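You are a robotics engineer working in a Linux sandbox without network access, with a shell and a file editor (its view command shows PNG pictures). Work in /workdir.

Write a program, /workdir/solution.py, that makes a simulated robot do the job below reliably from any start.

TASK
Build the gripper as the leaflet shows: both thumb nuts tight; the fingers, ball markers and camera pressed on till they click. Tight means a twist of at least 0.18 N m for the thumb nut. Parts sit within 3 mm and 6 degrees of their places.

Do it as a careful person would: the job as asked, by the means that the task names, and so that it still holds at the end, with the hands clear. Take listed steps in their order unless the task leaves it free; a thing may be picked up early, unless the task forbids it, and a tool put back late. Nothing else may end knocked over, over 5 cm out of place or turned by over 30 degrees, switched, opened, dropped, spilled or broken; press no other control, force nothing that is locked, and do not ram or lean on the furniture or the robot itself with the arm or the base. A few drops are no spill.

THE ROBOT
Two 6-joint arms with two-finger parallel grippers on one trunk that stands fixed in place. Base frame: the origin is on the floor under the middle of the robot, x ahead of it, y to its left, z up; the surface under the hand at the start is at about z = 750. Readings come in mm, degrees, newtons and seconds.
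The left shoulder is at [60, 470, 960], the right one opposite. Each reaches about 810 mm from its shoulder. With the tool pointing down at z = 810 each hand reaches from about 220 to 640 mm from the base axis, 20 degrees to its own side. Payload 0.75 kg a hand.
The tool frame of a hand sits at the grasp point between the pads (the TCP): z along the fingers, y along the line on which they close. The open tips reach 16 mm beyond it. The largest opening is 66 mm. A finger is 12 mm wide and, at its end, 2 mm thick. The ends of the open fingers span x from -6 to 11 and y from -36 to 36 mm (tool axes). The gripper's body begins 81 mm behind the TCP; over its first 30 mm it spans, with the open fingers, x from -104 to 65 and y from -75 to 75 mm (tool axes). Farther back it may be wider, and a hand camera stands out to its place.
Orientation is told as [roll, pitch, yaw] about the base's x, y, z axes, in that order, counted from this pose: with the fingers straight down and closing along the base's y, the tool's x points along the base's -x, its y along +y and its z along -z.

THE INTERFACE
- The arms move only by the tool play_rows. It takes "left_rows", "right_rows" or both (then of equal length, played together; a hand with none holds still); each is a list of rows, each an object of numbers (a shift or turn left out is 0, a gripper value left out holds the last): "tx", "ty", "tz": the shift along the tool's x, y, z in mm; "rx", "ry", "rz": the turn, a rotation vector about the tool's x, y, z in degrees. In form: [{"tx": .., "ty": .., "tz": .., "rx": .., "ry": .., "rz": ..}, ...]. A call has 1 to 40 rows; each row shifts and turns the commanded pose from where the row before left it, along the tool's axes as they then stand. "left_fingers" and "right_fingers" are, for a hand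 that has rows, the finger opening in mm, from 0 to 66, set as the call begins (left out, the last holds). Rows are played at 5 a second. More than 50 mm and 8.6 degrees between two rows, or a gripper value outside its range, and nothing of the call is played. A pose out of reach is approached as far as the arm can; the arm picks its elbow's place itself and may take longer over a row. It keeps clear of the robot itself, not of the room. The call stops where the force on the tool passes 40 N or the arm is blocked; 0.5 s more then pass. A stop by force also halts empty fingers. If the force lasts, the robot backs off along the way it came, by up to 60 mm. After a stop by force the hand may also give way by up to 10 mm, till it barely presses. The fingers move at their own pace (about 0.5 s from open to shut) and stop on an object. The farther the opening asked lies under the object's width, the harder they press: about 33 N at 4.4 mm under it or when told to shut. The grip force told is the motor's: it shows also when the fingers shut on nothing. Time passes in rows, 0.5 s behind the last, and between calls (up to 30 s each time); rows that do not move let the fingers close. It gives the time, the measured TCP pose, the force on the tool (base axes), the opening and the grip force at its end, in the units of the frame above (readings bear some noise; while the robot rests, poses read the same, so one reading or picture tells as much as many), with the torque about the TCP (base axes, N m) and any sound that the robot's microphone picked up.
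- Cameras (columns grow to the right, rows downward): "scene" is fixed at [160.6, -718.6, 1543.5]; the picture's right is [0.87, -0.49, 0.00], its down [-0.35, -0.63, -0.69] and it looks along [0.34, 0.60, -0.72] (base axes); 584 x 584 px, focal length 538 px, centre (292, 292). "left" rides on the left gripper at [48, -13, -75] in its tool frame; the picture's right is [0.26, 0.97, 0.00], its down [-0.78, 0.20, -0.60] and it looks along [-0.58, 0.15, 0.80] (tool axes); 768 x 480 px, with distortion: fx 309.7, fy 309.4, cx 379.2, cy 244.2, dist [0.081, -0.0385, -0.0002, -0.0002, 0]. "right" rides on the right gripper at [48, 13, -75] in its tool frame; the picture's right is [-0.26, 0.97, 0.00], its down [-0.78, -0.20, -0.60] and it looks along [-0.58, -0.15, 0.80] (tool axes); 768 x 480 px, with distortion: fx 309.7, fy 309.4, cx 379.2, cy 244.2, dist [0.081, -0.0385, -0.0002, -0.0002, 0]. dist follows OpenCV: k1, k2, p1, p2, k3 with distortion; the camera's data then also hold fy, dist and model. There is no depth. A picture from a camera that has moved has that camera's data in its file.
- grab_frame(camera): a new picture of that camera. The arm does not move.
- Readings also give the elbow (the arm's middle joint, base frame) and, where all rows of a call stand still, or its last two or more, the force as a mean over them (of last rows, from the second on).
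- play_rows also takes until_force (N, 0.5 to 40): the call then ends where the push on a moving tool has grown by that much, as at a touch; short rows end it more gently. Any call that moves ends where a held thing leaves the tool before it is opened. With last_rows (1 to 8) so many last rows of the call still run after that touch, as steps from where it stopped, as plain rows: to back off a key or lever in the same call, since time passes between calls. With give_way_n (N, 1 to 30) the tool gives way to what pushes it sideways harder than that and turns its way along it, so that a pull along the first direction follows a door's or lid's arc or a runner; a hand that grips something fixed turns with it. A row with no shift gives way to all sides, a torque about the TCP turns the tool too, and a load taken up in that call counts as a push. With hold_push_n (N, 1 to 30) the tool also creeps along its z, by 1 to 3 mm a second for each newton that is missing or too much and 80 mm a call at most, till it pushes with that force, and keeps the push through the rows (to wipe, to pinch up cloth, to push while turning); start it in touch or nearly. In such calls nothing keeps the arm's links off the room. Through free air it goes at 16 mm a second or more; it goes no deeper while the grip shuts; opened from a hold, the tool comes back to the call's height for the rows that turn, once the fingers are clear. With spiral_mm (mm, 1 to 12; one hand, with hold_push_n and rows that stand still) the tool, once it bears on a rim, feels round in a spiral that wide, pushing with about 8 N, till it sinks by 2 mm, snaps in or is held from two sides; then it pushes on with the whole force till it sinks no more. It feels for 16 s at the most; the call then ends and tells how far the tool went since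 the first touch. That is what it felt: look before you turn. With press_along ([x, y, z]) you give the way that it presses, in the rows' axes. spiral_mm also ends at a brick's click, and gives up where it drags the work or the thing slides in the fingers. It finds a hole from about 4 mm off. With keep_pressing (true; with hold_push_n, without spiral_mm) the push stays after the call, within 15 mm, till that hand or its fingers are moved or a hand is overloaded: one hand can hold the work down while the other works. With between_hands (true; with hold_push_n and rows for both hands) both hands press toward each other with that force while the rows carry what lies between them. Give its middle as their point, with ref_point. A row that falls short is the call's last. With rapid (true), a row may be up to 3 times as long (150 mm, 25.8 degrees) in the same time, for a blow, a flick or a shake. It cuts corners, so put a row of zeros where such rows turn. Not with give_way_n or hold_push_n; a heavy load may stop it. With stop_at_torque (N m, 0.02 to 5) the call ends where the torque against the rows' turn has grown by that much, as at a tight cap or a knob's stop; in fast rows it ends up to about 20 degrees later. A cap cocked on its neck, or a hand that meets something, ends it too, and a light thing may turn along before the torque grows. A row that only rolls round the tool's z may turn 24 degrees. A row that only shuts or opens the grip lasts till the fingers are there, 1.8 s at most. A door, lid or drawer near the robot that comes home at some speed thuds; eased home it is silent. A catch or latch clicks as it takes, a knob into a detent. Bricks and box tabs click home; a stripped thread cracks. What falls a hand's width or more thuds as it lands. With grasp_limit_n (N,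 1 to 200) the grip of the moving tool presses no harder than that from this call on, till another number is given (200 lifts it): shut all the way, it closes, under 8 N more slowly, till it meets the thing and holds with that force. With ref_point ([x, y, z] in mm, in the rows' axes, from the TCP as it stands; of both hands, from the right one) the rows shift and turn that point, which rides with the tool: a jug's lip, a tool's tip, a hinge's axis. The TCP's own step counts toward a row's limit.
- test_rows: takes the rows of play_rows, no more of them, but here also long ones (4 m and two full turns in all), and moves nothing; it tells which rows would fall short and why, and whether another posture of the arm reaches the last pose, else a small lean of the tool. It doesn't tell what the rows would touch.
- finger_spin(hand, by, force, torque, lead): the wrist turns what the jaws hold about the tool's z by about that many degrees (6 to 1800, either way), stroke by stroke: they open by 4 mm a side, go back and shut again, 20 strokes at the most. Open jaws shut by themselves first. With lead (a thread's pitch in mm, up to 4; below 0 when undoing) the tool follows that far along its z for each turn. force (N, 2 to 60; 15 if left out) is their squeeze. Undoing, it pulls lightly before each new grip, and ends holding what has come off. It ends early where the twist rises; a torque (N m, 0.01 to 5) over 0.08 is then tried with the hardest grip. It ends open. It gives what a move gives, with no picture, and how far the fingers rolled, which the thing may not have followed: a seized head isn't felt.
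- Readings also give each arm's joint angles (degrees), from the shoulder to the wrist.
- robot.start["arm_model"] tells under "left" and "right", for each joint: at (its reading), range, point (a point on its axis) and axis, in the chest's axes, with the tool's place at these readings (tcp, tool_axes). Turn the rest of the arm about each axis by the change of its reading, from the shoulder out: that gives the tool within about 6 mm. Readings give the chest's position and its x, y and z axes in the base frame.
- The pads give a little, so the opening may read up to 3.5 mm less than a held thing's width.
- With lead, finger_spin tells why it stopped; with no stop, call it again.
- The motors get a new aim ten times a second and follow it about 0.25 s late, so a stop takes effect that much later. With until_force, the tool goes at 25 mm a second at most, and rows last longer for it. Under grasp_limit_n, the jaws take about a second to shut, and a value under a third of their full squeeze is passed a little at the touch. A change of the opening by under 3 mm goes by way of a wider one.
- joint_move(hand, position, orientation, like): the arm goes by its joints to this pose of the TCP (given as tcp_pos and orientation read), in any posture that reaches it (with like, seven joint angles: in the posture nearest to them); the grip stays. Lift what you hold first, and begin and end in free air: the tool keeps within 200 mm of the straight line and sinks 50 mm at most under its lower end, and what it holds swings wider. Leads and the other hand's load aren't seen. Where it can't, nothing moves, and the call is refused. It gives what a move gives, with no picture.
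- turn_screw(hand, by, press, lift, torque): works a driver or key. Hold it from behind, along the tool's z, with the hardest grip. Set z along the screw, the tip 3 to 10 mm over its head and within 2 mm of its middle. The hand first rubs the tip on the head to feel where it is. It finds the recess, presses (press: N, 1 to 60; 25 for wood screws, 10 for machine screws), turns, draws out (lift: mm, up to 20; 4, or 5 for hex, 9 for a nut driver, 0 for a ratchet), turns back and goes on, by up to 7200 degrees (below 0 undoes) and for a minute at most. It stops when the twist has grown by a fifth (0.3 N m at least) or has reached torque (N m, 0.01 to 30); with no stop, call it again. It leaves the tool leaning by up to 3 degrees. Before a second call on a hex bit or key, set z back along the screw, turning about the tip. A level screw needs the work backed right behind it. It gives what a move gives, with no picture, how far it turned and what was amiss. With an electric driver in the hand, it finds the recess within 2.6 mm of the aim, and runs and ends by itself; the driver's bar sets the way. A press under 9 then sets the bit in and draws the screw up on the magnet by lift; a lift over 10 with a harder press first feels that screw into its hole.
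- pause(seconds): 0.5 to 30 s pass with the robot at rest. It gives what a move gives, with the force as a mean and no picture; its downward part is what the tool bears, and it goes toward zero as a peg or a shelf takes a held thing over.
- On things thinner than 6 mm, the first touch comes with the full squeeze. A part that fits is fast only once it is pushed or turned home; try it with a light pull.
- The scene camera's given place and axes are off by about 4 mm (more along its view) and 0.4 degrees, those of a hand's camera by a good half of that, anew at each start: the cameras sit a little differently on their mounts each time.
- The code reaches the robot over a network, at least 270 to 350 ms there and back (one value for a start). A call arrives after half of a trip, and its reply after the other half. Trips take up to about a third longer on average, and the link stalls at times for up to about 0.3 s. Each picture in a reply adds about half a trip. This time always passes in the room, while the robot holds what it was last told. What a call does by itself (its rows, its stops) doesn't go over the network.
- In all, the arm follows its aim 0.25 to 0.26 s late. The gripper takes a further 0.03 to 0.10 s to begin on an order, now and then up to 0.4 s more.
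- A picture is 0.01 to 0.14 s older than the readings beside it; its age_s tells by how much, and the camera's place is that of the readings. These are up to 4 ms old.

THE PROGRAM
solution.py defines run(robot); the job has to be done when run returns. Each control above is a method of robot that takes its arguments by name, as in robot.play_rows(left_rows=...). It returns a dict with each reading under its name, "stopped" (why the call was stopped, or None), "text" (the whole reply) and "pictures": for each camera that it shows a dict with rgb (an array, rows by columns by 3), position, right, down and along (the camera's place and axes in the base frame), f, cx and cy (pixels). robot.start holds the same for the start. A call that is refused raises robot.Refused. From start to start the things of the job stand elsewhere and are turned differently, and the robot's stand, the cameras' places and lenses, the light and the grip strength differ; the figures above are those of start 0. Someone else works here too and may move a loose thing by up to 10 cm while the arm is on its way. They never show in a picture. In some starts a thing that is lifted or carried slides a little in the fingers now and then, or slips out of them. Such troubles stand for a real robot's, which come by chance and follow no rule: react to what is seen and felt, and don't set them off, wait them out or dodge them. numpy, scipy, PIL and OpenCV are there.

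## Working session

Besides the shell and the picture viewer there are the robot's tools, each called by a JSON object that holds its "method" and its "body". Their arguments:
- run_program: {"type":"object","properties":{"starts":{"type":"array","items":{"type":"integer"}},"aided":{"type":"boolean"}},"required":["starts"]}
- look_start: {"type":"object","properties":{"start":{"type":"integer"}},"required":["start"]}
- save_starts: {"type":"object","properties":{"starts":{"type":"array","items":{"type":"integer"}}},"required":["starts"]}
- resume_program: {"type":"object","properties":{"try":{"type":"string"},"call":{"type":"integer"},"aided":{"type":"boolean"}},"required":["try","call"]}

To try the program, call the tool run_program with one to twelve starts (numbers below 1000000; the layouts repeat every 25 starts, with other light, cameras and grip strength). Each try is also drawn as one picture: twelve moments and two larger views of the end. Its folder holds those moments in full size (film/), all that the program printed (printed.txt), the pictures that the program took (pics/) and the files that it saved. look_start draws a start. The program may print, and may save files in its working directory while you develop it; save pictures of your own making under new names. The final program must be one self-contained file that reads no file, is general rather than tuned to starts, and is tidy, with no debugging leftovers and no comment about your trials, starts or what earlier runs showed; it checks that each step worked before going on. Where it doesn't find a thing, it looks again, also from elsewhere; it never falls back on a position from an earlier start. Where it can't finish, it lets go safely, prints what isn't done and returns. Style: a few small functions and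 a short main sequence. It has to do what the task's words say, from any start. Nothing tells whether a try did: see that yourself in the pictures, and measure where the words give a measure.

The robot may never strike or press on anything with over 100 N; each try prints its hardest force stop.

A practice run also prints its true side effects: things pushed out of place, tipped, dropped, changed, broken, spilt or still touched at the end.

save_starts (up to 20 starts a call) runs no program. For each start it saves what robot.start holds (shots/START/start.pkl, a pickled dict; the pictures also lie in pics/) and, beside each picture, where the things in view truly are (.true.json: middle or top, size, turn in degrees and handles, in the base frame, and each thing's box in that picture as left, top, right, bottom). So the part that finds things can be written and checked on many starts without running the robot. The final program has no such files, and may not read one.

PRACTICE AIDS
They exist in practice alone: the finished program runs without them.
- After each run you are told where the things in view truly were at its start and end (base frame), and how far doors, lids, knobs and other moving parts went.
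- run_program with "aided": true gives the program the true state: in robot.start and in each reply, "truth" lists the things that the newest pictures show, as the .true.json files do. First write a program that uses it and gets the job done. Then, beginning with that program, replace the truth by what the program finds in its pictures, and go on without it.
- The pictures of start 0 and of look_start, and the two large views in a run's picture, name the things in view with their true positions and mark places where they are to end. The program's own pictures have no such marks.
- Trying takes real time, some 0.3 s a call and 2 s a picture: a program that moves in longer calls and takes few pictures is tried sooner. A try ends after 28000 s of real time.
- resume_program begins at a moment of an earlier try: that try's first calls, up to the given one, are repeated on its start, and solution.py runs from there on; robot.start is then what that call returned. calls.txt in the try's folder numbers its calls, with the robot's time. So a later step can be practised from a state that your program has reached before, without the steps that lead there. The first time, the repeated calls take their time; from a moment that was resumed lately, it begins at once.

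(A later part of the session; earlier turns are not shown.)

```bash
cd /workdir; cat src/j_moves.py src/k_build.py; cat dev/harness.py tmp/m1.py dev/build.py dev/ed.py dev/lg.sh dev/k.py dev/k2.py dev/fd.py dev/f1.py
```

```text
# ---------------------------------------------------------------- fine moves


def miss(arm, goal, points):
    """How far these points (tool axes) lie beside where the goal would have them, at the most."""
    return np.linalg.norm((apply(arm.pose, points) - apply(goal, points))[:, :2], axis=1).max()


def creep(arm, goal, way, points, tolerance, tries):
    """Stop exactly at a pose, with every joint ready to go on in the direction `way`.

    Joints with friction can't make small corrections, so each try backs off and comes again with a better command.
    """
    q = joints_for(arm.side, goal)
    ahead = joints_for(arm.side, shift(*6 * np.array(way)) @ goal) - q
    sense = np.where(ahead < 0, -1, 1)
    back = sense * np.maximum(np.abs(ahead), 0.45)
    bias = arm.bias if arm.sense is not None and (arm.sense == sense).all() else SAG + FRICTION * sense
    for k in range(tries):
        end = q - arm.errors[:6] + bias
        start = end - back - 2 * FRICTION * sense
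        if not arm.play([start, start] + [end - back * part for part in (0.6, 0.25, 0)]):
            return False
        error = q - arm.q
        bias = bias + error * (0.7 if k else 1)
        arm.bias, arm.sense = bias, sense
        log("   creep", round(miss(arm, goal, points), 2), twist(inv(goal) @ arm.pose))  #LOG
        if miss(arm, goal, points) < tolerance * (1 + 0.2 * k) and abs(arm.pose[2, 3] - goal[2, 3]) < 2.5:
            return True
    return False


def advance(arm, goal, step=4.0, top_ups=1):
    """Go on along a straight line from where `creep` has stopped."""
    q, command, path = arm.q, arm.command, arm.line(goal, step)
    moved = arm.play([command + joints - q for joints in path])
    for _ in range(top_ups):
        left = path[-1] - arm.q
        if moved and gap_between(arm.pose, goal)[0] > 0.9:
            moved = arm.play([arm.command + (left * (left * (path[-1] - q) > 0)).clip(-1, 1)] * 2)
    return moved


def retreat(arm, opening, distance=APPROACH):
    """Open the jaws and draw the hand back along its fingers."""
    arm.set_fingers(opening)
    arm.load = None
    arm.slide(arm.pose @ shift(z=-distance), 9)


# ---------------------------------------------------------------- taking and putting down


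def refit(bench, arm, thing):
    """Look whether a thing is still where it was, and mend its pose. Else look for it nearby and give False."""
    shot = take_shot(arm)
    if thing.kind is BASE:
        pose = measure_base(bench, arm, shot)
        if pose is None:
            find_base(bench)
        else:
            thing.pose = pose
        return pose is not None
    others = [(other.shape, other.pose) for other in bench.things(thing)[1:] if other.score > 0.6 and norm(other.middle - thing.middle) < 120]
    fits = [fit_thing(shot, thing.kind, thing.pose, others)]
    if fits[0].score < 0.7:
        fits += detect(shot, thing.kind, spots_near(thing.middle, 25, 25), fallen=True, count=2)[:1]
    best = max(fits, key=lambda fit: fit.score)
    log("  refit", thing.kind.name, [round(fit.score, 2) for fit in fits], twist(inv(thing.pose) @ best.pose))  #LOG
    keep(shot, "refit", [(best.shape, best.pose)])  #LOG
    if best.score < 0.5:
        bench.loose.remove(thing)
        bench.lost_at = thing.middle
        return False
    distance, angle = gap_between(thing.pose, best.pose)
    thing.pose, thing.score = best.pose, best.score
    return distance < 9 and angle < 12


def measure_load(arm, shot, grasp, first=False):
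    """Mend the pose of the part in the hand from a shot. False if it is not seen there."""
    load, pad = arm.load, arm.pose @ shift(*PAD)
    members, fits = [(load.shape, shift(*-PAD) @ load.pose)], []
    for spread, tries in (((2, 1, 1.5, 1.2, 3, 1.5) if first else (0.7, 0.4, 0.7, 0.6, 1.2, 0.6), 2), ((5, 1, 5, 2, 12, 3), 14)):
        fits.append(best_fit(shot, members, belief(pad, *spread), tries=tries, spans=(12, 7, 4, 2)))
        if fits[0][1] > 0.6:
            break
    pose, match, _ = max(fits, key=lambda fit: fit[1] + 0.06 * (fit is fits[0]))
    log("  load", load.kind.name, [round(fit[1], 2) for fit in fits], twist(inv(pad) @ pose), "gap", arm.gap)  #LOG
    keep(shot, "load", [(load.shape, pose @ members[0][1])])  #LOG
    if match > 0.35:
        load.pose = inv(arm.pose) @ pose @ members[0][1]
    return match > 0.35 and holds(arm, grasp)


def holds(arm, grasp):
    return -5 < arm.gap - grasp.width < 2.5


def grip(bench, plan):
    """Close the hand on the plan's thing. False if it has to be planned anew."""
    arm, thing, grasp = bench.arms[plan.side], plan.thing, plan.grasp
    hold = inv(thing.pose) @ plan.tool
    above = min(APPROACH - 15, 24 - apply(inv(hold), corners_of(thing.shape))[:, 2].min())
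    go(bench, arm, plan.tool @ shift(z=-APPROACH), grasp.opening)
    if not refit(bench, arm, thing):
        return False
    tool = thing.pose @ hold
    arm.slide(tool @ shift(z=-above - 6), 12)
    creep(arm, tool @ shift(z=-above), tool[:3, 2], [PAD], 1.2, 3)
    if not refit(bench, arm, thing):
        return False
    tool = thing.pose @ hold
    if miss(arm, tool @ shift(z=-above), [PAD]) > 1.8:
        creep(arm, tool @ shift(z=-above), tool[:3, 2], [PAD], 1.2, 2)
    advance(arm, tool, 5, 2)
    slip = twist(inv(tool) @ arm.pose)
    arm.set_fingers(0)
    log("  at grasp", slip, "gap", arm.gap, grasp.width)  #LOG
    if not holds(arm, grasp):
        thing.missed.append(plan.tool)
        retreat(arm, grasp.opening)
        return False
    arm.load = Thing(thing.kind, shift(-slip[0], 0, -slip[2]) @ inv(grasp.tool))
    return True


def pick(bench, plan):
    """Take the plan's thing and lift it."""
    arm, bench.lost_at = bench.arms[plan.side], plan.thing.middle
    if not grip(bench, plan):
        return False
    bench.loose.remove(plan.thing)
    arm.slide(raised(arm.side, arm.pose, 45), 7)
    log("  lifted", arm.pose[:3, 3] - plan.tool[:3, 3], arm.command - arm.raw, arm.q)  #LOG
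    if not measure_load(arm, take_shot(arm), plan.grasp, first=True):
        give_up_load(bench, arm)
        return False
    return True


def give_up_load(bench, arm):
    """Put whatever may be in the jaws back where it was taken."""
    if arm.gap > 2:
        pad = apply(arm.pose, PAD)
        go(bench, arm, shift(*(bench.lost_at - pad) + (0, 0, 45)) @ arm.pose)
        arm.slide(shift(z=-42) @ arm.pose, 5)
    retreat(arm, 66)


def put_down(bench, plan):
    """Stand the held part on the table at the plan's goal."""
    arm = bench.arms[plan.side]
    load = arm.load
    go(bench, arm, shift(z=30) @ plan.goal @ inv(load.pose))
    if not measure_load(arm, take_shot(arm), plan.grasp):
        return give_up_load(bench, arm)
    tool = plan.goal @ inv(load.pose)
    arm.slide(shift(z=18) @ tool)
    creep(arm, shift(z=12) @ tool, (0, 0, -1), [PAD], 2.5, 2)
    advance(arm, shift(z=-1) @ tool, 2.5)
    thing = Thing(load.kind, arm.pose @ load.pose, 0.8)
    log("  put", twist(inv(plan.goal) @ thing.pose))  #LOG
    thing.pose = shift(*thing.pose[:2, 3], plan.goal[2, 3]) @ turn(z=heading(thing.pose[:3, 0]))
    retreat(arm, plan.grasp.opening)
    return thing


def free_spots(bench, thing):
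    """Poses (cost, pose) in which a part could stand on the table, in easy reach."""
    things, spots, radius = bench.things(thing), [], thing.shape.size / 2
    side = "left" if thing.middle[1] > 0 else "right"
    for x, y in itertools.product(range(260, 480, 35), range(0, 620, 40)):
        spot = np.array([x, SIDES[side] * y, TABLE])
        gap = clearance(np.array([[*spot, radius + 35]]), things)
        spots.append((crowding(gap + 30, 60) + (x - 260) / 60 + abs(norm((spot - shoulder(side))[:2]) - 380) / 80, spot))
    spots = sorted(spots, key=lambda item: item[0])[:3]
    return [(cost, shift(*spot) @ turn(z=yaw)) for cost, spot in spots for yaw in range(0, 360, 30)]


def bring_base_near(bench):
    """Slide the base to where both arms can work on it from above."""
    for attempt in range(6):
        base = Thing(BASE, bench.gauge.base)
        path = plan_slide(base.pose, bench.things(base), attempt)
        if not path:
            return
        plan = plan_carry(base, [(0, path[-1])], bench.things(base), 30, 40, path[::2])
        log("base plan", plan and (plan.side, plan.grasp.pitch, plan.grasp.width, round(plan.cost, 1), twist(plan.goal)))  #LOG
        if plan and grip(bench, plan):
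            arm = bench.arms[plan.side]
            arm.follow([joints_for(arm.side, shift(z=1) @ pose @ inv(arm.load.pose)) for pose in path])
            bench.gauge.base = arm.pose @ arm.load.pose
            bench.gauge.base[2, 3] = base.pose[2, 3]
            retreat(arm, plan.grasp.opening)
            if not confirm_base(bench, arm, bench.gauge.base):
                find_base(bench)

# ---------------------------------------------------------------- building


def key_points(load):
    """The points of a held part (tool axes) that must come into line."""
    half = 0.9 * load.shape.high[0] * bool(load.kind.turns)
    return apply(load.pose, [(-half, 0, 0), (half, 0, 0)])


def line_up(bench, arm, step, place, grasp):
    """Bring the held part exactly over its place, just clear of it. Gives the seat's pose, or None if sight of either is lost."""
    for k in range(5):
        shot = take_shot(arm)
        base = measure_base(bench, arm, shot) if measure_load(arm, shot, grasp) else None
        if base is None:
            return None
        goal = shift(z=step.rise + 4) @ base @ place @ inv(arm.load.pose)
        log("  line", round(miss(arm, goal, key_points(arm.load)), 2), twist(inv(goal) @ arm.pose))  #LOG
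        if k == 4 or k and miss(arm, goal, key_points(arm.load)) < 0.45 + 0.1 * k:
            return base @ place
        creep(arm, goal, (0, 0, -1), key_points(arm.load), 0.35, 5)


def height_over(arm, seat):
    return (inv(seat) @ arm.pose @ arm.load.pose)[2, 3]


def push(arm, force, wiggle=0.0):
    """Push the held part down with about this force, wiggling it by so many mm, and ease off again."""
    command, q, pose = arm.command, arm.q, arm.pose
    extra = give(arm.side, q, (pose @ arm.load.pose)[:3, 3], np.array([0, 0, -force]))
    rounds = [joints_for(arm.side, shift(*apply(turn(z=angle), (wiggle, 0, 0))) @ pose) - q for angle in range(0, 720, 60)] if wiggle else []
    moved = arm.play([command + extra * part for part in (0.3, 0.6, 0.85, 1)] + [command + extra + side for side in rounds] + [command + extra])
    log("  push", force, wiggle, twist(inv(pose) @ arm.pose), arm.reply[arm.side + "_force"], arm.heard)  #LOG
    if moved:
        arm.play([command + extra / 2, command])


def lower(arm, step, seat):
    """Slide the held part on. False if it stays standing on a rim."""
    advance(arm, shift(z=-1.5) @ seat @ inv(arm.load.pose), 2.5, 0)
    log("  lowered", twist(inv(seat) @ arm.pose @ arm.load.pose), arm.reply[arm.side + "_force"], arm.heard)  #LOG
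    for force, wiggle in ((4, 0), (5, 4), (10, 5)):
        if height_over(arm, seat) > 1 and not arm.astray and (step.finish is None or height_over(arm, seat) > step.depth - 4):
            push(arm, force, wiggle)
            log("  now", twist(inv(seat) @ arm.pose @ arm.load.pose))  #LOG
    return height_over(arm, seat) < (2.2 if step.finish is None else step.depth - 3)


def press_home(arm):
    for force in (10, 18, 26, 34):
        if not arm.heard and not arm.astray:
            push(arm, force)
    return bool(arm.heard)


def screw_down(arm):
    for _ in range(3):
        arm.note(arm.robot.finger_spin(hand=arm.side, by=1800, force=20, torque=0.25, lead=1))
        log("  spin", arm.pose[:3, 3], arm.q)  #LOG
    arm.command, arm.astray = arm.raw, True
    return True


def insert(bench, plan, step):
    """Put the held part in its place and let go. Gives its place on the base, or None."""
    arm, place = bench.arms[plan.side], inv(bench.gauge.base) @ plan.goal
    for attempt in range(4):
        go(bench, arm, shift(z=step.rise + 18) @ bench.gauge.base @ place @ inv(arm.load.pose))
        seat, arm.heard = line_up(bench, arm, step, place, plan.grasp), ""
        if seat is None:
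            raise Trouble("lost sight")
        mark(bench, "lined")  #LOG
        if lower(arm, step, seat):
            mark(bench, "lowered")  #LOG
            if step.finish == "click":
                press_home(arm)
            if step.finish == "screw":
                screw_down(arm)
            retreat(arm, plan.grasp.release)
            return place
        arm.slide(shift(z=step.rise + 12 - height_over(arm, seat)) @ arm.pose, 6)
    raise Trouble("no insertion")


def check_seat(bench, arm, step, place):
    """Look whether a part sits in its place; if so, count it as built."""
    arm.set_fingers(66)
    shot = take_shot(arm)
    others = [(thing.shape, thing.pose) for thing in bench.assembly()]
    bench.built[step] = place
    base = measure_base(bench, arm, shot)
    base = bench.gauge.base if base is None else base
    pose, match, _ = best_fit(shot, [(step.kind.shape, np.eye(4))], belief(base @ place, 1.5, 1.5, 1.5, 1.5, 1.5, 2), others, 6)
    log("  seat", step.kind.name, round(match, 2), twist(inv(base @ place) @ pose), truth_of(step, place))  #LOG
    keep(shot, "seat", [(step.kind.shape, pose)])  #LOG
    return True


def choose(bench, step):
    """The best plan for the step: (plan, whether it leads straight to the part's place)."""
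    found = sorted((thing for thing in bench.loose if thing.kind is step.kind), key=lambda thing: -thing.score)
    seats = [(0, bench.gauge.base @ step.place @ same) for same in alike(step.kind)]
    plans = []
    for thing in [thing for thing in found[:2] if thing.score > found[0].score - 0.15]:
        things = bench.things(thing)
        direct = plan_carry(thing, seats, things, 14, 0 if step.finish == "screw" else 60)
        plans += [(direct.cost, direct, True)] if direct else []
        if not direct or direct.cost > 9:
            aside = plan_carry(thing, free_spots(bench, thing), things, 60, 150)
            plans += [(aside.cost + 9, aside, False)] if aside else []
    log("plans", [(round(c, 1), d, p.side, p.grasp.pitch, p.grasp.width, p.thing.middle.round().tolist()) for c, p, d in plans])  #LOG
    return min(plans, key=lambda item: item[0])[1:] if plans else (None, False)


def build(bench, step):
    for attempt in range(8):
        plan, direct = choose(bench, step)
        if plan is None:
            raise Trouble("no plan")
        if not pick(bench, plan):
            continue
        if not direct:
            thing = put_down(bench, plan)
            bench.loose += [thing] if thing else []
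            continue
        place = insert(bench, plan, step)
        if check_seat(bench, bench.arms[plan.side], step, place):
            return
    raise Trouble("too many tries")

import pickle, time, os
LOG=open('log.txt','w');np.set_printoptions(precision=2,suppress=True,linewidth=170)
CALLS=[0];CLOCK=[0];KEPT=[0];LAST={};TRUTH={}
NAMES={'gripper base':BASE,'stepper motor':MOTOR,'driver board':BOARD,'guide deck':DECK,'brass pinion':PINION,'toothed rack':RACK,'slotted cover':COVER,'thumb nut':NUT,'gripper finger':FINGER,'ball marker':MARKER,'wrist camera':CAMERA}
def true_pose(t):
    k=NAMES[t['name']];return shift(*t['centre'])@turn(z=t['yaw']+180*(k in(FINGER,RACK)))@shift(*-k.shape.middle*((1,0,1) if k is RACK else 1))
def log(*a):print(f'{CALLS[0]}|{CLOCK[0]:.0f}',*a,file=LOG,flush=True)
def keep(shot,tag,items):
    os.makedirs('k',exist_ok=True);KEPT[0]+=1
    names={id(k.shape):k.name for k in (*PARTS,BASE,LEAFLET)}
    f=f'k/{CALLS[0]:04d}'
    if not os.path.exists(f+'.jpg'):cv2.imwrite(f+'.jpg',LAST['pic']['rgb'][...,::-1],[1,96,cv2.IMWRITE_JPEG_SAMPLING_FACTOR,cv2.IMWRITE_JPEG_SAMPLING_FACTOR_444])
    pickle.dump(dict(pic={k:v for k,v in LAST['pic'].items() if k!='rgb'},pose=shot.pose,white=shot.white,free=np.packbits(shot.free),truth=LAST.get('truth'),items=[(names[id(s)],p) for s,p in items]),open(f'{f}_{KEPT[0]:04d}_{tag}.pkl','wb'))
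class Spy:
    def __init__(s,robot):s.r=robot;s.start=robot.start;s.Refused=robot.Refused
    def __getattr__(s,n):
        f=getattr(s.r,n)
        def g(**k):
            r=f(**k);CALLS[0]+=1;CLOCK[0]=r.get('clock',CLOCK[0])
            if n=='grab_frame':LAST['pic']=r['pictures'][k['camera']];LAST['truth']=r.get('truth')
            for t in r.get('truth') or []:TRUTH.setdefault(t['name'],[]).append(t)
            odd=[l for l in r['text'].splitlines() if 'joints allow' not in l and 'mean force' not in l and not l.split(':')[0].strip().replace('left_','').replace('right_','') in ('clock','tcp_pos','orientation','force','ft_torque','finger_gap','finger_force','joint angles','elbow','chest position','chest axes')]
            if n not in('grab_frame',) and (r.get('stopped') or n not in('play_rows','joint_move') or len(odd)>VERB):log('   >',n,r.get('stopped'),' / '.join(odd)[:500])
            return r
        return g
VERB=0
KINDS={k.name:k for k in (*PARTS,BASE,LEAFLET)}
def save(bench,tag):
    th=lambda t:t and (t.kind.name,t.pose,t.score)
    pickle.dump(dict(calls=CALLS[0],gauge=bench.gauge.__dict__,leaflet=th(bench.leaflet),loose=[th(t) for t in bench.loose],built=[(STEPS.index(s),p) for s,p in bench.built.items()],
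        arms={s:dict(mount=a.mount,white=a.white,command=a.command,astray=a.astray,load=th(a.load)) for s,a in bench.arms.items()}),open(f'state_{tag}.pkl','wb'))
    log('SAVED',tag,'cpu',round(time.process_time()))
def restore(robot,path):
    d=pickle.load(open(path,'rb'));b=Bench.__new__(Bench);b.robot=robot;b.gauge=Gauge();b.gauge.__dict__.update(d['gauge']);CALLS[0]=d['calls']
    th=lambda t:t and Thing(KINDS[t[0]],t[1],t[2])
    b.leaflet=th(d['leaflet']);b.loose=[th(t) for t in d['loose']];b.built={STEPS[i]:p for i,p in d['built']};b.lost_at=None;b.arms={}
    for s,v in d['arms'].items():
        a=Arm.__new__(Arm);a.robot,a.side,a.errors=robot,s,b.gauge.errors[b.gauge.share(s)];a.heard='';a.bias=a.sense=None;a.__dict__.update(v);a.load=th(v['load']);a.note(robot.start);b.arms[s]=a
    return b
def report(bench):
    for t in sorted(bench.loose,key=lambda t:(t.kind.name,-t.score)):
        tt=[x for n,k in NAMES.items() if k is t.kind for x in TRUTH.get(n,[])]
        d=min([norm(np.array(x['centre'])-t.middle) for x in tt],default=-1)
        log('  loose',t.kind.name,round(t.score,2),t.middle.round(),round(heading(t.pose[:3,0])),'up' if t.upright else 'FALLEN','err',round(d,1))
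def mark(bench,tag):save(bench,f'{len(bench.built)}{tag}')
def truth_of(step,place):
    T=LAST.get('truth') or [];B=[t for t in T if t['name']=='gripper base'];P=[t for t in T if NAMES.get(t['name']) is step.kind]
    if not(B and P):return ''
    S=true_pose(B[0])@place;t=min(P,key=lambda t:norm(true_pose(t)[:3,3]-S[:3,3]));d=twist(inv(S)@true_pose(t))
    return f"TRUE {d[:3].round(1)} yaw {wrap(d[5],360/step.kind.turns) if step.kind.turns else 0:.0f} tilt {t.get('tilt')}"
def steps(b,first=0,last=99):
    import traceback
    try:
        for k,s in list(enumerate(STEPS))[first:last]:
            log('=====',k,s.kind.name);build(b,s);save(b,k+1)
    except Exception:log(traceback.format_exc());print('failed at',k)
def run(robot):
    robot=Spy(robot);b=Bench(robot);survey(b);report(b);save(b,'survey')
    bring_base_near(b);save(b,'0');log(twist(b.gauge.base),TRUTH.get('gripper base',[0])[-1])
    steps(b)
import glob,sys,re
src=''.join(open(f).read() for f in sorted(glob.glob('/workdir/src/*.py')))
if sys.argv[1]=='final':
    src=''.join(l for l in src.splitlines(True) if not l.rstrip().endswith('#LOG'))
else:src+=open('/workdir/dev/harness.py').read()+open(sys.argv[1]).read()
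compile(src,'solution.py','exec');open('/workdir/solution.py','w').write(src);print(len(src.splitlines()),'lines')
def sub(f,a,b):
    f='/workdir/src/'+f if '/' not in f else f
    s=open(f).read();assert s.count(a)==1,(f,s.count(a),a);open(f,'w').write(s.replace(a,b))
def fn(f,name,new):
    """replace a top-level def/class by new text"""
    import re
    f='/workdir/src/'+f;s=open(f).read();m=re.search(r'^(@[^\n]*\n)?(def|class) '+name+r'\b.*?(?=^\S|\Z)',s,re.S|re.M) if 0 else None
    L=s.splitlines(True);i=[k for k,l in enumerate(L) if re.match(r'(def|class) '+name+r'\b',l)];assert len(i)==1,(name,i);i=i[0];j=i+1
    while j<len(L) and (not L[j].strip() or L[j][0] in ' )'):j+=1
    if L[i-1].startswith('@'):i-=1
    new=new.strip('\n');open(f,'w').write(''.join(L[:i])+(new+'\n'+('\n\n' if j<len(L) else '') if new else '')+''.join(L[j:]))
#!/bin/bash
# lg.sh RUN [from-pattern] 
f=$(ls -d /workdir/runs/$1* | head -1)/log.txt
sed -n "/${2:-.}/,\$p" $f | grep -v ' loose \|sweep ' | sed 's/np.float64//g; s/  */ /g; s/\[ /[/g; s/ \]/]/g' | cut -c1-${W:-220}
# k.py RUN from to [tag] [size] [cols]: draw kept shots
exec(open('/workdir/dev/env.py').read())
a=sys.argv;run=glob.glob(f'runs/{a[1]}*')[0];tag=a[4] if len(a)>4 else '';n=int(a[5]) if len(a)>5 else 380;L=[]
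for f in sorted(glob.glob(run+f'/k/*{tag}.pkl')):
    c=int(os.path.basename(f)[:4])
    if int(a[2])<=c<=int(a[3]):
        sh,d=kept(f);im=draw(sh,d['items'],n) if d['items'] else cv2.resize(show(sh),(n,n));cv2.putText(im,os.path.basename(f)[:4]+os.path.basename(f)[9:-4],(4,14),0,.5,(0,0,255),1);L.append(im)
print(len(L));cv2.imwrite('tmp/a.png',grid(L[:24],int(a[6]) if len(a)>6 else min(4,len(L))))
# k2.py RUN:call ... : raw and overlay at hover
exec(open('/workdir/dev/env.py').read())
L=[]
for a in sys.argv[1:]:
    r,c=a.split(':');fs=sorted(glob.glob(glob.glob(f'runs/{r}*')[0]+f'/k/{int(c):04d}_*.pkl'));sh,d=kept(fs[-1]);it=d['items']
    px=outline(sh,*it[-1])[1];c=px.mean(0);h=max(110,np.ptp(px,axis=0).max()/2+50);k=760/(2*h);M=np.array([[k,0,380-k*c[0]],[0,k,380-k*c[1]]])
    im=cv2.warpAffine(show(sh,.55),M,(760,760),flags=cv2.INTER_CUBIC)
    for j,(s,p) in enumerate(it):
        for u in outline(sh,s,p,[(a,b) for a,b in it if b is not p])[1]@M[:,:2].T+M[:,2]:cv2.circle(im,tuple(np.round(u*16).astype(int)),22,(0,255,0) if j<len(it)-1 else (0,0,255),-1,cv2.LINE_AA,4)
    L.append(im)
cv2.imwrite('tmp/a.png',grid(L,min(2,len(L))))
exec(open('/workdir/dev/env.py').read())
def shots_of(kind,pat='runs/01[4-9]*',tags=('refit','load'),most=40):
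    out=[]
    for f in sorted(glob.glob(pat+'/k/*.pkl')):
        if f.endswith(tuple(t+'.pkl' for t in tags)):
            d=pickle.load(open(f,'rb'))
            if d['items'][0][0]==kind.name:out.append(f)
    ld=[f for f in out if 'load' in f];out=[f for f in out if 'load' not in f][:most//2]+ld[::len(ld)//(most//2)+1]
    return [(lambda s,d:[s,d['items'][0][1],f])(*kept(f)) for f in out]
def tune(make,p,steps,S,rounds=4):
    def ev(p,upd=False):
        sh=make(**p);m=[]
        for s in S:
            P,a,_=refine(s[0],[(sh,np.eye(4))],s[1],belief(s[1],2,2,2,2,2,2),spans=(5,3,2) if upd else (3,2));m.append(a)
            if upd:s[1]=P
        return np.mean(m)
    for r in range(rounds):
        ev(p,True);best=ev(p)
        for k,st in steps.items():
            for d in (st,-st):
                moved=False
                while (e:=ev({**p,k:p[k]+d/(1+r)}))>best:best=e;p={**p,k:p[k]+d/(1+r)};moved=True
                if moved:break
        print(round(best,3),{k:round(v,2) for k,v in p.items()},flush=True)
    sh=make(**p);cv2.imwrite('tmp/a.png',grid([draw(s[0],[(sh,s[1])],380) for s in S[::len(S)//8+1]],4));return p
exec(open('/workdir/dev/fd.py').read())
def make(h,lo,hi,r,boss,top,tip,taper):
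    shape = Shape(2)
    shape.box((-14.1, 14.1), (-14.1, 14.1), (0, h), "metal", r, spots=False)
    shape.rod(0, 0, (h, boss), 8, "metal", 0.6)
    shape.peg(0, 0, (boss, top), taper, tip, "metal")
    for side in (turn(z=angle) for angle in (0, 90, 180, 270)):
        for z,up in ((lo,-1),(hi,1)):
            shape.line(*apply(side, [(14.1, -12, z), (14.1, 12, z)]), side[:3, 0], (0, 0, up), 0, "black", 1, RIM)
        for y, z in itertools.product((-8, 0, 8), (9, 18)):
            shape.spot(apply(side, (14.1, y, z)), side[:3, 0], "black")
    return shape.finish()
S=shots_of(MOTOR,most=24);print(len(S))
for s in S:
    sh=make(30,6,24,1.5,32,54,3,4.2);s[1]=best_fit(s[0],[(sh,np.eye(4))],belief(s[1],1.5,1.5,3,2,2,1),tries=12)[0]
tune(make,dict(h=30,lo=6,hi=24,r=1.5,boss=32,top=54,tip=3,taper=4.2),dict(h=.5,lo=.7,hi=.5,r=.4,boss=.5,top=.7,tip=.2,taper=.15),S)
```

View /workdir/start0/pics/000_scene.png

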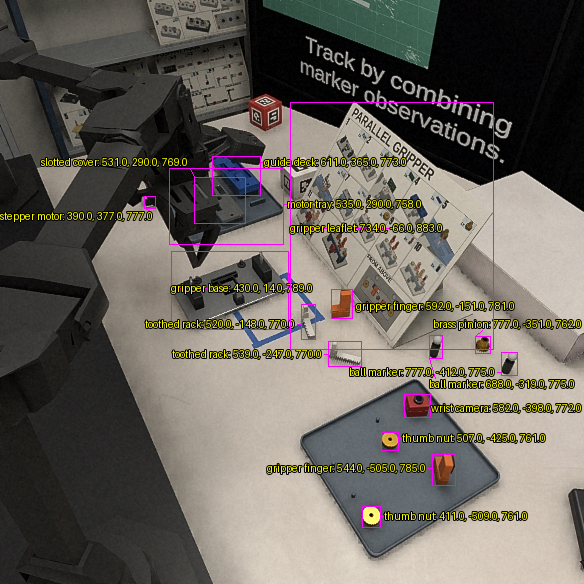

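```bash
cd /workdir; cat dev/env.py; ls runs; ls runs/015_start12 runs/015_start12/k | head -50; W=200 dev/lg.sh 015 | tail -120
```

```text
import os,sys,pickle,json,glob,time
os.chdir('/workdir')
for f in sorted(glob.glob('src/*.py')):exec(compile(open(f).read(),f,'exec'))
log=lambda *a:None
keep=log
np.set_printoptions(precision=2,suppress=True,linewidth=170)
NAMES={'gripper base':BASE,'stepper motor':MOTOR,'driver board':BOARD,'guide deck':DECK,'brass pinion':PINION,'toothed rack':RACK,'slotted cover':COVER,'thumb nut':NUT,'gripper finger':FINGER,'ball marker':MARKER,'wrist camera':CAMERA}
def true_pose(t):
    k=NAMES[t['name']];return shift(*t['centre'])@turn(z=t['yaw']+180*(k in(FINGER,RACK)))@shift(*-k.shape.middle*((1,0,1) if k is RACK else 1))
class FakeArm(Arm):
    def __init__(s,v,err):
        s.side,s.raw,s.mount,s.gap,s.errors=v['side'],v['raw'],v['mount'],v['gap'],err;s.robot=s;s.v=v;s.white=v.get('white')
    def grab_frame(s,camera):return {'pictures':{camera:s.v['pic']}}
def load(run,tags=('survey',)):
    V,err,base=pickle.load(open(f'runs/{run}/V.pkl','rb'));out=[]
    for v in V:
        if v['tag'] in tags:out.append((take_shot(FakeArm(v,(err[:12] if v['side']=='left' else err[12:])*(v['tag']!='first'))),v))
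    return out
def show(shot,gam=.7):return (255*(shot.rgb/255)**gam).astype('uint8')[...,::-1].copy()
def draw(shot,items,n=400,crop=True,focus=None):
    im=show(shot);L=[outline(shot,s,p,[(a,b) for a,b in items if b is not p])[1] for s,p in items];px=np.concatenate(L)
    f=px if focus is None or not len(L[focus]) else L[focus]
    if not len(f):f=np.array([[100,0],[668,480.]])
    lo,hi=f.min(0),f.max(0);c=(lo+hi)/2;h=(hi-lo).max()/2+15;k=n/(2*h)
    M=np.array([[k,0,n/2-k*c[0]],[0,k,n/2-k*c[1]]])
    im=cv2.warpAffine(im,M,(n,n),flags=cv2.INTER_CUBIC)
    for u in px@M[:,:2].T+M[:,2]:cv2.circle(im,tuple(np.round(u*16).astype(int)),14,(0,255,0),-1,cv2.LINE_AA,4)
    return im
def grid(L,cols):
    L=L+[L[0]*0]*(-len(L)%cols)
    return np.vstack([np.hstack(L[i:i+cols]) for i in range(0,len(L),cols)])
def ortho(shot,P,xs,ys,res):
    X,Y=np.meshgrid(np.arange(*xs,res),np.arange(*ys,res));pts=apply(inv(shot.pose)@P,np.stack([X,Y,0*X],-1));px=shot.pixels(pts)
    return cv2.remap(show(shot),px.astype('f4'),None,cv2.INTER_LINEAR),shot.sees(px)&(pts[...,2]>20),pts[...,2]

KINDS={k.name:k for k in (*PARTS,BASE,LEAFLET)}
def kept(f):
    d=pickle.load(open(f,'rb'));d['pic']['rgb']=cv2.imread(f[:f.rindex('/')+5]+'.jpg')[...,::-1].copy();sh=Shot(d['pic'],d['pose'],d['white'])
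    sh.free=np.unpackbits(d['free']).astype(bool).reshape(480,768);d['items']=[(KINDS[n].shape,p) for n,p in d['items']];return sh,d
002_start1
004_start0
005_start0
006_start0
006_start25
006_start50
006_start75
007_start0
007_start12
007_start19
007_start2
008_start0
008_start1
008_start17
008_start19
008_start2
009_start0
009_start19
009_start24
010_start26
011_start15
011_start19
011_start2
011_start21
011_start34
011_start38
011_start49
011_start7
012_start0
012_start21
012_start7
013_start0
014_start0
014_start12
014_start7
015_start12
runs/015_start12:
calls.txt
film
film.png
k
log.txt
pics
printed.txt
solution.py

runs/015_start12/k:
0244.jpg
0244_0001_load.pkl
0244_0002_base.pkl
0244_0003_base.pkl
0251.jpg
0251_0004_load.pkl
0251_0005_base.pkl
0251_0006_base.pkl
0258.jpg
0258_0007_load.pkl
0258_0008_base.pkl
0265.jpg
0265_0009_load.pkl
0265_0010_base.pkl
0272.jpg
0272_0011_load.pkl
0272_0012_base.pkl
0279.jpg
0279_0013_load.pkl
0279_0014_base.pkl
0279_0015_base.pkl
244|0 load driver board [0.84] [-0.03 -0.01 0.01 0.01 -0.01 0.01] gap 48.6
244|0 base left 0.61 [0.26 0.01 -0.07 -0.06 0.01 0.01] 0.1
244|0 base left 0.62 [0.25 0.01 -0.07 -0.05 0.01 0.01] 0.1
245|582 creep 1.38 [1.3 0.83 0.11 0.12 -0.32 -0.11]
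246|584 creep 1.22 [0.15 -1.17 1.31 0.1 -0.02 -0.12]
247|585 TRIAL (0, 1.5) [-0.9 0.88 10.99 -0.03 0.2 0.08]
248|602 > play_rows None the left tool went since the first touch: [3.2, 9.3, 0.2]
248|602 AFTER [-8.47 4.55 10.94 -0.21 -1.44 -4.15] [-8.8, 7.6, 13.2]
251|604 load driver board [0.87] [-0.08 -0.01 0.01 -0.01 -0.24 0.03] gap 48.6
251|604 base left 0.59 [0.68 0.11 0.98 -0.02 -0.25 0.13] 4.2
251|604 base left 0.59 [0.69 0.1 0.97 -0.02 -0.27 0.13] 4.2
252|607 creep 2.41 [-2.36 -1.1 0.46 -0.21 0.33 0.02]
253|609 creep 2.03 [1.65 0.71 -0.75 0.02 0.34 0.03]
254|611 TRIAL (0, -1.5) [0.53 -2.52 9.86 -0.07 0.1 0.01]
255|624 > play_rows stopped in row 2 (left hand): it sank and bears again, or is held from two sides; the commanded pose is now the measured one the left tool went since the first touch: [0.2, 5.4, -1
255|624 AFTER [-3.32 -1.96 -0.57 0.36 -1.93 -0.09] [-1.9, 3.7, 0.4]
258|627 load driver board [0.84] [0.04 0.02 -0.03 0.02 0.23 0.01] gap 48.6
258|627 base left 0.69 [-2.68 -1.33 -0.33 -0.02 -0.03 -0.02] 4.9
259|629 creep 0.86 [1.12 -0.08 1.72 0.05 -0.35 0.21]
260|631 creep 2.77 [-1.04 -2.15 4.98 0.25 -0.12 -0.2]
261|633 TRIAL (1.5, 0) [-0.02 -1.8 12.48 -0.25 0.2 -0.29]
262|651 > play_rows None the left tool went since the first touch: [-0.1, 0.8, -1.1]
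262|651 AFTER [2.92 -0.77 9.74 1.31 -2.76 -0.49] [-0.8, 5.5, 10.0]
265|654 load driver board [0.86] [0.03 0.03 -0.02 -0. 0.1 -0.05] gap 48.6
265|654 base left 0.64 [-0.07 -0.79 -0.53 -0. -0.08 0.04] 1.4
266|656 creep 0.94 [0.21 0.92 -2.66 0.13 -0.03 -0.1]
267|658 creep 1.86 [1.16 0.7 -3.53 -0.34 0.23 0.14]
268|660 TRIAL (-1.5, 1.5) [-1.16 0.84 11.1 -0.08 -0.17 -0.1]
269|667 > play_rows stopped in row 2 (left hand): it sank and bears again, or is held from two sides; the commanded pose is now the measured one the left tool went since the first touch: [-1.3, 1.1, -
269|667 AFTER [-1.45 -0.16 0.81 0.41 -1.61 -0.24] [-3.2, 3.9, 0.0]
272|671 load driver board [0.88] [-0.01 0.01 -0.04 0. 0.14 0.03] gap 48.6
272|671 base left 0.65 [-0.75 -0.2 -0.38 0.01 -0.04 0.02] 0.8
273|674 creep 1.52 [-1.43 -0.52 0.47 -0.23 0. 0.03]
274|675 creep 1.11 [-0.24 -0.83 1.39 0.38 -0.08 -0.02]
275|677 TRIAL (2, -2.5) [2.96 -2.84 11.05 -0. -0.12 -0.12]
276|694 > play_rows None the left tool went since the first touch: [0.4, 0.7, -1.3]
276|694 AFTER [4.89 -1.34 9.83 1.94 -3.08 -0.55] [5.3, -0.2, 8.7]
279|697 load driver board [0.81] [0.06 0.14 -0.34 -0.03 2.21 -0.14] gap 48.6
279|697 base left 0.32 [-1.17 -0.92 0.1 0. 0.07 0.4] 1.7
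279|697 base left 0.65 [-1.11 -3.88 0.08 -0.09 0.07 0.19] 5.1
280|700 creep 2.36 [1.99 1.16 0.29 -0.18 -0.02 -0.2]
281|702 creep 1.29 [-0.88 0.67 1.59 0.16 -0.03 0.11]
282|703 TRIAL (0, 0) [0.63 -1.41 11.45 0.05 0.04 -0.27]
283|716 > play_rows stopped in row 2 (left hand): it sank and bears again, or is held from two sides; the commanded pose is now the measured one the left tool went since the first touch: [-0.4, 4.5, -
283|716 AFTER [-2.02 -1.29 0.98 0.98 -2.22 -0.19] [-2.2, 4.2, 0.8]
```

```bash
cd /workdir; W=190 dev/lg.sh 014_start12 "===== 0" | grep -v 'creep' | head -150; grep SAVED runs/014_start12/log.txt runs/014_start0/log.txt runs/014_start7/log.txt
```

```text
121|342 ===== 0 motor
121|342 plans [((1.7), True, 'left', 0, 28, [430.0, 429.0, 772.0])]
123|351 refit motor [(0.7)] [-0.43 1.62 -3.16 0.42 0.02 0.6]
127|357 refit motor [(0.65), (0.65)] [-1.87 -1.15 4.3 -0.34 0.4 0.29]
130|365 at grasp [-0.25 -0.82 -0.23 -0.04 -0.11 0.17] gap 27.2 28
131|367 lifted [-1.36 -0.41 49.18] [-0.16 -1.39 -0.91 0.32 -0.27 -0.73] [6.48 17.69 114.51 -0.25 47.19 0.2]
132|367 load motor [0.63] [0.13 0.61 -2.41 0.79 -0.29 0.3] gap 27.2
134|374 load motor [0.59, 0.69] [1.22 0.24 -3.1 -1.3 -1.07 -0.12] gap 27.2
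134|374 base left 0.72 [-0.92 -0.74 2.04 0.08 -0.09 -0.22] 12.4
134|374 line 3.67 [3.94 -2.07 -15.69 -1.39 -0.72 -0.75]
140|384 load motor [0.66] [-0. -0.36 0.61 0.38 -0.16 -0.15] gap 27.2
140|384 base left 0.68 [-0.54 -0.72 1.05 -0.19 0.03 0.19] 4.1
140|384 line 3.96 [-1.39 -3.19 -1.92 0.9 -0.34 0.07]
146|394 load motor [0.65] [0.13 -0.11 0.16 0.36 0.01 -0.04] gap 27.2
146|394 base left 0.68 [-0.14 0.03 0.36 -0.05 0.01 -0.06] 0.5
146|394 line 1.28 [-0.71 -0.66 0.08 0.57 -0.27 -0.12]
152|404 load motor [0.66] [-0.07 -0.08 0.26 0.14 0.02 -0.08] gap 27.2
152|404 base left 0.7 [0.02 0.06 0.31 -0.09 -0.02 0.07] 0.5
152|404 line 0.53 [0.38 -0.08 0.67 0.04 0.21 0.12]
152|404 SAVED 0lined cpu 46
153|407 lowered [-3.67 -0.44 11.25 -0.16 0.86 -0.24] [-5.9, 12.8, 11.9] 
154|409 push 4 0 [-0.54 -1.85 0.31 0.29 -0.29 0.21] [-2.5, 6.3, 17.2] 
155|410 now [-5.87 -1.3 11.02 -0.45 1.15 -0.44]
156|415 push 5 4 [0.16 -0.78 0.79 -0.18 -0.03 -0.21] [1.3, -4.7, 18.1] 
157|416 now [-6.58 -1.09 10.42 -0.47 1.17 -0.24]
158|420 push 10 5 [-0.16 -0.36 0.58 -0.31 0.09 0.07] [3.8, -5.5, 25.6] 
159|422 now [-6.72 -1.2 10.13 -0.47 1.06 -0.33]
162|425 load motor [0.6] [0.36 0.33 -0.41 -0.09 -1.18 -0.09] gap 27.2
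162|425 base left 0.73 [0.13 0.05 0.19 -0.06 0.01 -0.07] 0.2
162|425 line 1.06 [0.34 -0.39 -13.21 -0.49 -1.36 -0.5]
168|435 load motor [0.65] [-0.15 0.07 0.25 -0.12 -0.65 0.01] gap 27.2
168|435 base left 0.66 [0.14 0.39 0.89 -0.04 0. 0.02] 2.6
168|435 line 3.42 [-1.6 -2.42 -1.73 0.32 -1.1 -0.08]
172|442 load motor [0.64] [0.17 0.02 -0.22 0.17 0.17 -0.05] gap 27.2
172|442 base left 0.71 [-0.59 0.16 -0.18 0.04 0.05 -0.] 0.4
172|442 line 0.67 [0.73 -0.29 -2.12 0.08 -0.13 0.15]
174|444 load motor [0.66] [0.02 -0.25 -0.08 0.49 0.13 -0.07] gap 27.2
174|444 base left 0.68 [0.11 -0.43 -0.03 -0.06 0.01 -0.] 0.2
174|444 line 0.71 [-0.55 -0.56 0.93 0.05 0.19 -0.05]
174|444 SAVED 0lined cpu 47
175|448 lowered [-3.83 -0.53 11.1 0.03 0.95 -0.14] [-1.2, 3.4, 11.7] 
176|449 push 4 0 [-0.14 -0.53 0.32 0.38 -0.17 0.23] [-0.7, 3.1, 16.5] 
177|451 now [-4.6 -0.86 11.08 -0.15 1.24 -0.34]
178|455 push 5 4 [0.18 -0.62 0.69 0.11 -0.2 0.02] [2.8, -5.5, 18.8] 
179|456 now [-5.23 -0.81 10.57 -0.34 1.45 -0.36]
180|461 push 10 5 [0.04 -0.38 0.58 -0.21 -0.01 0.09] [3.9, -7.6, 26.5] 
181|462 now [-5.24 -0.66 10.38 -0.44 1.46 -0.37]
184|465 load motor [0.64] [0.56 0.14 -0.5 0.05 0.08 -0.01] gap 27.2
184|465 base left 0.73 [0.16 0.02 -0.05 -0.05 0.02 -0.04] 0.1
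184|465 line 1.6 [0.63 1.54 -13.83 -0.56 -0.01 -0.45]
190|476 load motor [0.65] [0.19 -0.23 -0.38 0.43 0.29 -0.15] gap 27.2
190|476 base left 0.68 [0.14 -0.24 0.19 -0.03 -0. 0.07] 0.2
190|476 line 1.74 [1.34 -0.9 1.25 0.24 0.05 -0.07]
196|486 load motor [0.66] [0.01 -0.1 -0.01 0.25 -0.11 0.01] gap 27.2
196|486 base left 0.7 [0.46 0.37 0.52 0. -0.12 -0.04] 1.3
196|486 line 0.93 [1.01 -0.09 -0.7 -0.06 -0.15 0.05]
201|495 load motor [0.63] [0.43 -0.12 -0.01 -0.07 1.71 -0.14] gap 27.2
201|495 base left 0.72 [0. 0.33 0.69 0.02 -0.12 -0.09] 1.8
201|495 line 1.77 [0.88 -0.19 0.93 -0.06 1.8 -0.07]
207|505 load motor [0.65] [-0.48 0.11 0.09 -0.09 -1.7 0.15] gap 27.2
207|505 base left 0.68 [-0.15 -0.33 0.03 -0.04 0.03 0.14] 0.2
207|505 line 1.81 [-0.18 1.52 2.18 0.04 -1.77 0.05]
207|505 SAVED 0lined cpu 47
208|508 lowered [0.74 0.25 1.22 -0.21 -0.22 -0.47] [-6.3, 14.5, 3.8] 
209|510 push 4 0 [-0.31 -0.25 0.23 -0.12 0.3 0.08] [3.5, -3.6, 12.5] 
210|511 now [0.75 0.09 1.19 0.1 -0.34 -0.54]
211|516 push 5 4 [-0.07 -0.31 0.22 0.2 0.01 0.01] [2.5, -4.2, 12.5] 
212|517 now [0.55 0.14 1.16 0.1 -0.13 -0.45]
213|521 push 10 5 [-0.04 -0.32 0.35 -0.12 -0.1 0.19] [2.7, -4.3, 19.2] 
214|522 now [0.75 0.18 1.18 0.01 -0.14 -0.65]
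214|522 SAVED 0lowered cpu 47
218|528 base left 0.72 [-0.36 0.15 -0.41 0.11 -0.14 -0.12] 1.3
218|528 seat motor 0.74 [0.25 -0.28 -1.14 0.2 0.68 0.15] TRUE [0. -0. 0.5] yaw -0 tilt 0
218|528 SAVED 1 cpu 48
218|528 ===== 1 driver board
218|528 plans [((1.7), True, 'left', 0, 50, [433.0, 352.0, 769.0])]
220|534 refit driver board [(0.69), (0.68)] [-1.24 1.02 -0.77 -0.67 1.4 -0.45]
225|542 refit driver board [(0.74)] [0.87 -1.16 -2.67 -2.35 -1.23 0.46]
229|550 at grasp [1.55 0.15 0.94 -0.01 0.02 0.18] gap 48.6 50
230|552 lifted [-1.37 -0.53 44.85] [-0.15 -1.36 -0.65 0.44 -0.32 -0.85] [18.43 17.58 113.71 -1.89 43.56 7.16]
231|552 load driver board [0.79] [0.4 -0.34 -0.07 0.31 4.69 0.11] gap 48.6
233|562 load driver board [0.86] [-0.03 -0.05 0.02 0.03 0.2 0.08] gap 48.6
233|562 base left 0.68 [0.03 0.4 -0.43 0.05 -0.11 0.06] 0.9
233|562 line 2.74 [-2.67 2.4 -15.63 -0.1 0.11 0.35]
238|570 load driver board [0.83] [-0.02 0.01 -0.03 -0. 0.07 0.01] gap 48.6
238|570 base left 0.62 [0.17 -0.08 -0.4 -0. -0.06 0.01] 0.6
238|570 line 0.6 [0.49 -0.09 -1.72 0.08 -0.24 0.19]
243|578 load driver board [0.82] [-0.01 -0.01 -0. 0.01 0.07 -0.03] gap 48.6
243|578 base left 0.62 [-0.25 0.1 -0.43 -0.06 0.01 -0.05] 0.7
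243|578 base left 0.62 [-0.25 0.11 -0.43 -0.05 0.01 -0.05] 0.7
243|578 line 0.47 [-0.3 0.18 0.92 -0.11 -0.03 -0.03]
243|578 SAVED 1lined cpu 49
244|582 lowered [0.74 -0.54 10.84 0.16 -0.11 -0.2] [0.0, 2.8, 12.2] 
245|583 push 4 0 [0.19 -0. 0.2 -0.08 -0.01 0.1] [-6.3, 14.6, 18.7] 
246|585 now [0.84 -0.15 10.84 0.15 -0.1 -0.3]
247|589 push 5 4 [0.9 -1.07 10.91 0.15 -0.02 -0.19] [5.8, -7.6, 10.7] 
248|590 now [-0.1 -0.18 -0.03 0.22 -0.13 -0.13]
248|590 SAVED 1lowered cpu 49
252|597 base left 0.71 [0.04 0.23 -0.56 0.14 -0.11 0.1] 1.6
252|597 seat driver board 0.82 [0.12 0.28 -0.16 0.05 -0.12 -0.28] TRUE [0.4 0.5 0.5] yaw 0 tilt 0
252|597 SAVED 2 cpu 49
252|597 ===== 2 deck
252|597 plans [((0.0), True, 'left', 0, 56, [594.0, 355.0, 771.0])]
255|610 refit deck [(0.76)] [-0.31 2.61 -2.47 -0.93 -0.89 -0.28]
260|619 refit deck [(0.69), (0.69)] [-0.2 0.03 -0.4 0.73 0.41 -0.09]
264|627 at grasp [-0.22 0.98 3.95 -0.27 0.04 -0.38] gap 55.7 56
265|629 lifted [-6.47 1.45 34.49] [-0.26 -2.21 -1.04 0.12 -0.46 -0.5] [12.07 48. 61.67 -0.14 71.86 88.89]
266|629 load deck [0.65] [0.03 0.22 0.12 0.07 0.08 0.34] gap 55.7
268|638 load deck [0.69] [-0.06 -0.09 0. -0.17 0.03 0.01] gap 55.7
268|638 base left 0.59 [-0.09 -0.02 0.12 -0.02 -0.04 0.16] 0.1
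268|638 base left 0.62 [-0.56 -0.26 0.1 -0.07 -0.02 0.72] 0.9
268|638 line 4.73 [-4.38 -1.02 -13.47 0.07 0.1 0.74]
274|649 load deck [0.7] [-0.07 -0.01 0.05 -0.06 -0. -0.01] gap 55.7
274|649 base left 0.64 [0.19 0.05 0.21 -0.1 -0.04 0.04] 0.4
274|649 line 0.89 [0.79 -0.24 -1.76 -0.1 -0.12 0.19]
280|659 load deck [0.71] [-0.03 -0.01 0.02 0.02 -0.03 -0.01] gap 55.7
280|659 base left 0.67 [-0.36 -0.01 0.15 -0.1 -0.03 0.22] 0.4
280|659 line 2.53 [2.33 -0.39 5.63 0.39 0.52 -0.08]
283|664 load deck [0.7] [0.04 -0.01 0. -0.05 -0.03 0.] gap 55.7
283|664 base left 0.61 [0.12 0.21 0.22 -0.12 -0.03 -0.03] 0.5
283|664 base left 0.62 [0.18 0.22 0.22 -0.12 -0.04 -0.11] 0.4
283|664 line 0.57 [0.52 -0.12 -0.52 -0.21 0.11 -0.05]
283|664 SAVED 2lined cpu 51
284|669 lowered [0.61 -0.47 8.4 0.07 -0.3 -0.59] [0.0, 2.2, 11.2] 
285|671 push 4 0 [0.64 0.11 9.69 0.13 0.2 0.08] [-3.3, 9.1, 6.2] 
286|672 now [-0.02 -0.41 -1.19 -0.06 -0.1 -0.67]
286|672 SAVED 2lowered cpu 51
290|678 base left 0.73 [0.46 -0.19 -1.31 -0.08 -0.41 -0.54] 8.5
290|678 seat deck 0.79 [-0.03 -0.46 -0.07 -0.88 0.12 0.2] TRUE [-0. 0. 0.] yaw 1 tilt 0
290|678 SAVED 3 cpu 51
290|678 ===== 3 pinion
290|678 plans [((0.3), True, 'right', 0, 14, [495.0, -239.0, 764.0])]
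293|691 refit pinion [(0.62), (0.62)] [0.31 2.33 -1.03 -0.09 -0.01 -0.2]
298|699 refit pinion [(0.51), (0.5)] [-0.62 0.43 -1. 0.02 -0. -0.37]
304|711 at grasp [3.02 -1.07 4.31 0.16 0.47 0.74] gap 19.8 14
306|715 plans [((0.3), True, 'right', 0, 14, [495.0, -237.0, 762.0])]
308|722 refit pinion [(0.62), (0.62)] [1.96 -2.64 2.09 0.06 0.04 0.66]
311|726 refit pinion [(0.56), (0.56)] [-0.19 -1.08 -2.12 0.07 0.14 0.14]
315|734 at grasp [-0.03 3.62 3.7 -0.52 0.24 -0.28] gap 12.2 14
316|736 lifted [-2.37 -4.94 40.95] [-0.11 -1.76 -1.34 0.07 0.21 -0.27] [27.88 37.41 81.2 0.34 62.32 -62.76]
317|736 load pinion [0.44, 0.46] [-0.94 0.27 0.77 -0.1 -0.58 0.] gap 12.5
319|741 load pinion [0.53, 0.57] [-0.09 -0.01 0.1 -0.05 0.04 0.] gap 12.5
319|741 base right 0.54 [2.15 -0.01 -0.52 -0.25 -0.37 0.25] 2.6
319|741 base right 0.68 [3.98 -0. 0.22 -0.25 0.23 0.24] 5.2
319|741 line 5.37 [-5.3 0.04 -14.24 0.53 0.06 0.19]
325|752 load pinion [0.56, 0.58] [-0.18 0.03 0.06 -0.04 0.04 -0.] gap 12.5
325|752 base right 0.7 [-0.07 0.48 0.66 -0.17 0.32 -0.01] 3.0
325|752 line 1.22 [0.7 0.72 1.49 -0.35 0.35 -0.3]
331|762 load pinion [0.59, 0.61] [-0.14 0.05 0.17 -0.04 0.1 -0.] gap 12.5
331|762 base right 0.71 [0.09 -0.21 0.34 -0.1 0.18 0.] 1.0
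runs/014_start12/log.txt:103|291 SAVED survey cpu 43
runs/014_start12/log.txt:121|342 SAVED 0 cpu 45
runs/014_start12/log.txt:152|404 SAVED 0lined cpu 46
runs/014_start12/log.txt:174|444 SAVED 0lined cpu 47
runs/014_start12/log.txt:207|505 SAVED 0lined cpu 47
runs/014_start12/log.txt:214|522 SAVED 0lowered cpu 47
runs/014_start12/log.txt:218|528 SAVED 1 cpu 48
runs/014_start12/log.txt:243|578 SAVED 1lined cpu 49
runs/014_start12/log.txt:248|590 SAVED 1lowered cpu 49
runs/014_start12/log.txt:252|597 SAVED 2 cpu 49
runs/014_start12/log.txt:283|664 SAVED 2lined cpu 51
runs/014_start12/log.txt:286|672 SAVED 2lowered cpu 51
runs/014_start12/log.txt:290|678 SAVED 3 cpu 51
runs/014_start12/log.txt:331|762 SAVED 3lined cpu 55
runs/014_start12/log.txt:338|780 SAVED 3lowered cpu 55
runs/014_start12/log.txt:342|786 SAVED 4 cpu 55
runs/014_start12/log.txt:367|835 SAVED 4lined cpu 58
runs/014_start12/log.txt:370|841 SAVED 4lowered cpu 58
runs/014_start12/log.txt:374|848 SAVED 5 cpu 58
runs/014_start0/log.txt:92|254 SAVED survey cpu 40
runs/014_start0/log.txt:107|294 SAVED 0 cpu 42
runs/014_start0/log.txt:145|362 SAVED 0lined cpu 43
runs/014_start0/log.txt:163|394 SAVED 0lined cpu 44
runs/014_start0/log.txt:176|419 SAVED 0lined cpu 44
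runs/014_start0/log.txt:210|478 SAVED 0lined cpu 45
runs/014_start7/log.txt:86|268 SAVED survey cpu 37
runs/014_start7/log.txt:99|305 SAVED 0 cpu 39
runs/014_start7/log.txt:118|346 SAVED 0lined cpu 40
runs/014_start7/log.txt:125|363 SAVED 0lowered cpu 40
runs/014_start7/log.txt:129|369 SAVED 1 cpu 40
runs/014_start7/log.txt:155|421 SAVED 1lined cpu 42
runs/014_start7/log.txt:168|446 SAVED 1lined cpu 42
runs/014_start7/log.txt:175|463 SAVED 1lowered cpu 42
runs/014_start7/log.txt:179|468 SAVED 2 cpu 42
runs/014_start7/log.txt:215|532 SAVED 2lined cpu 44
runs/014_start7/log.txt:222|551 SAVED 2lowered cpu 44
runs/014_start7/log.txt:226|556 SAVED 3 cpu 44
```

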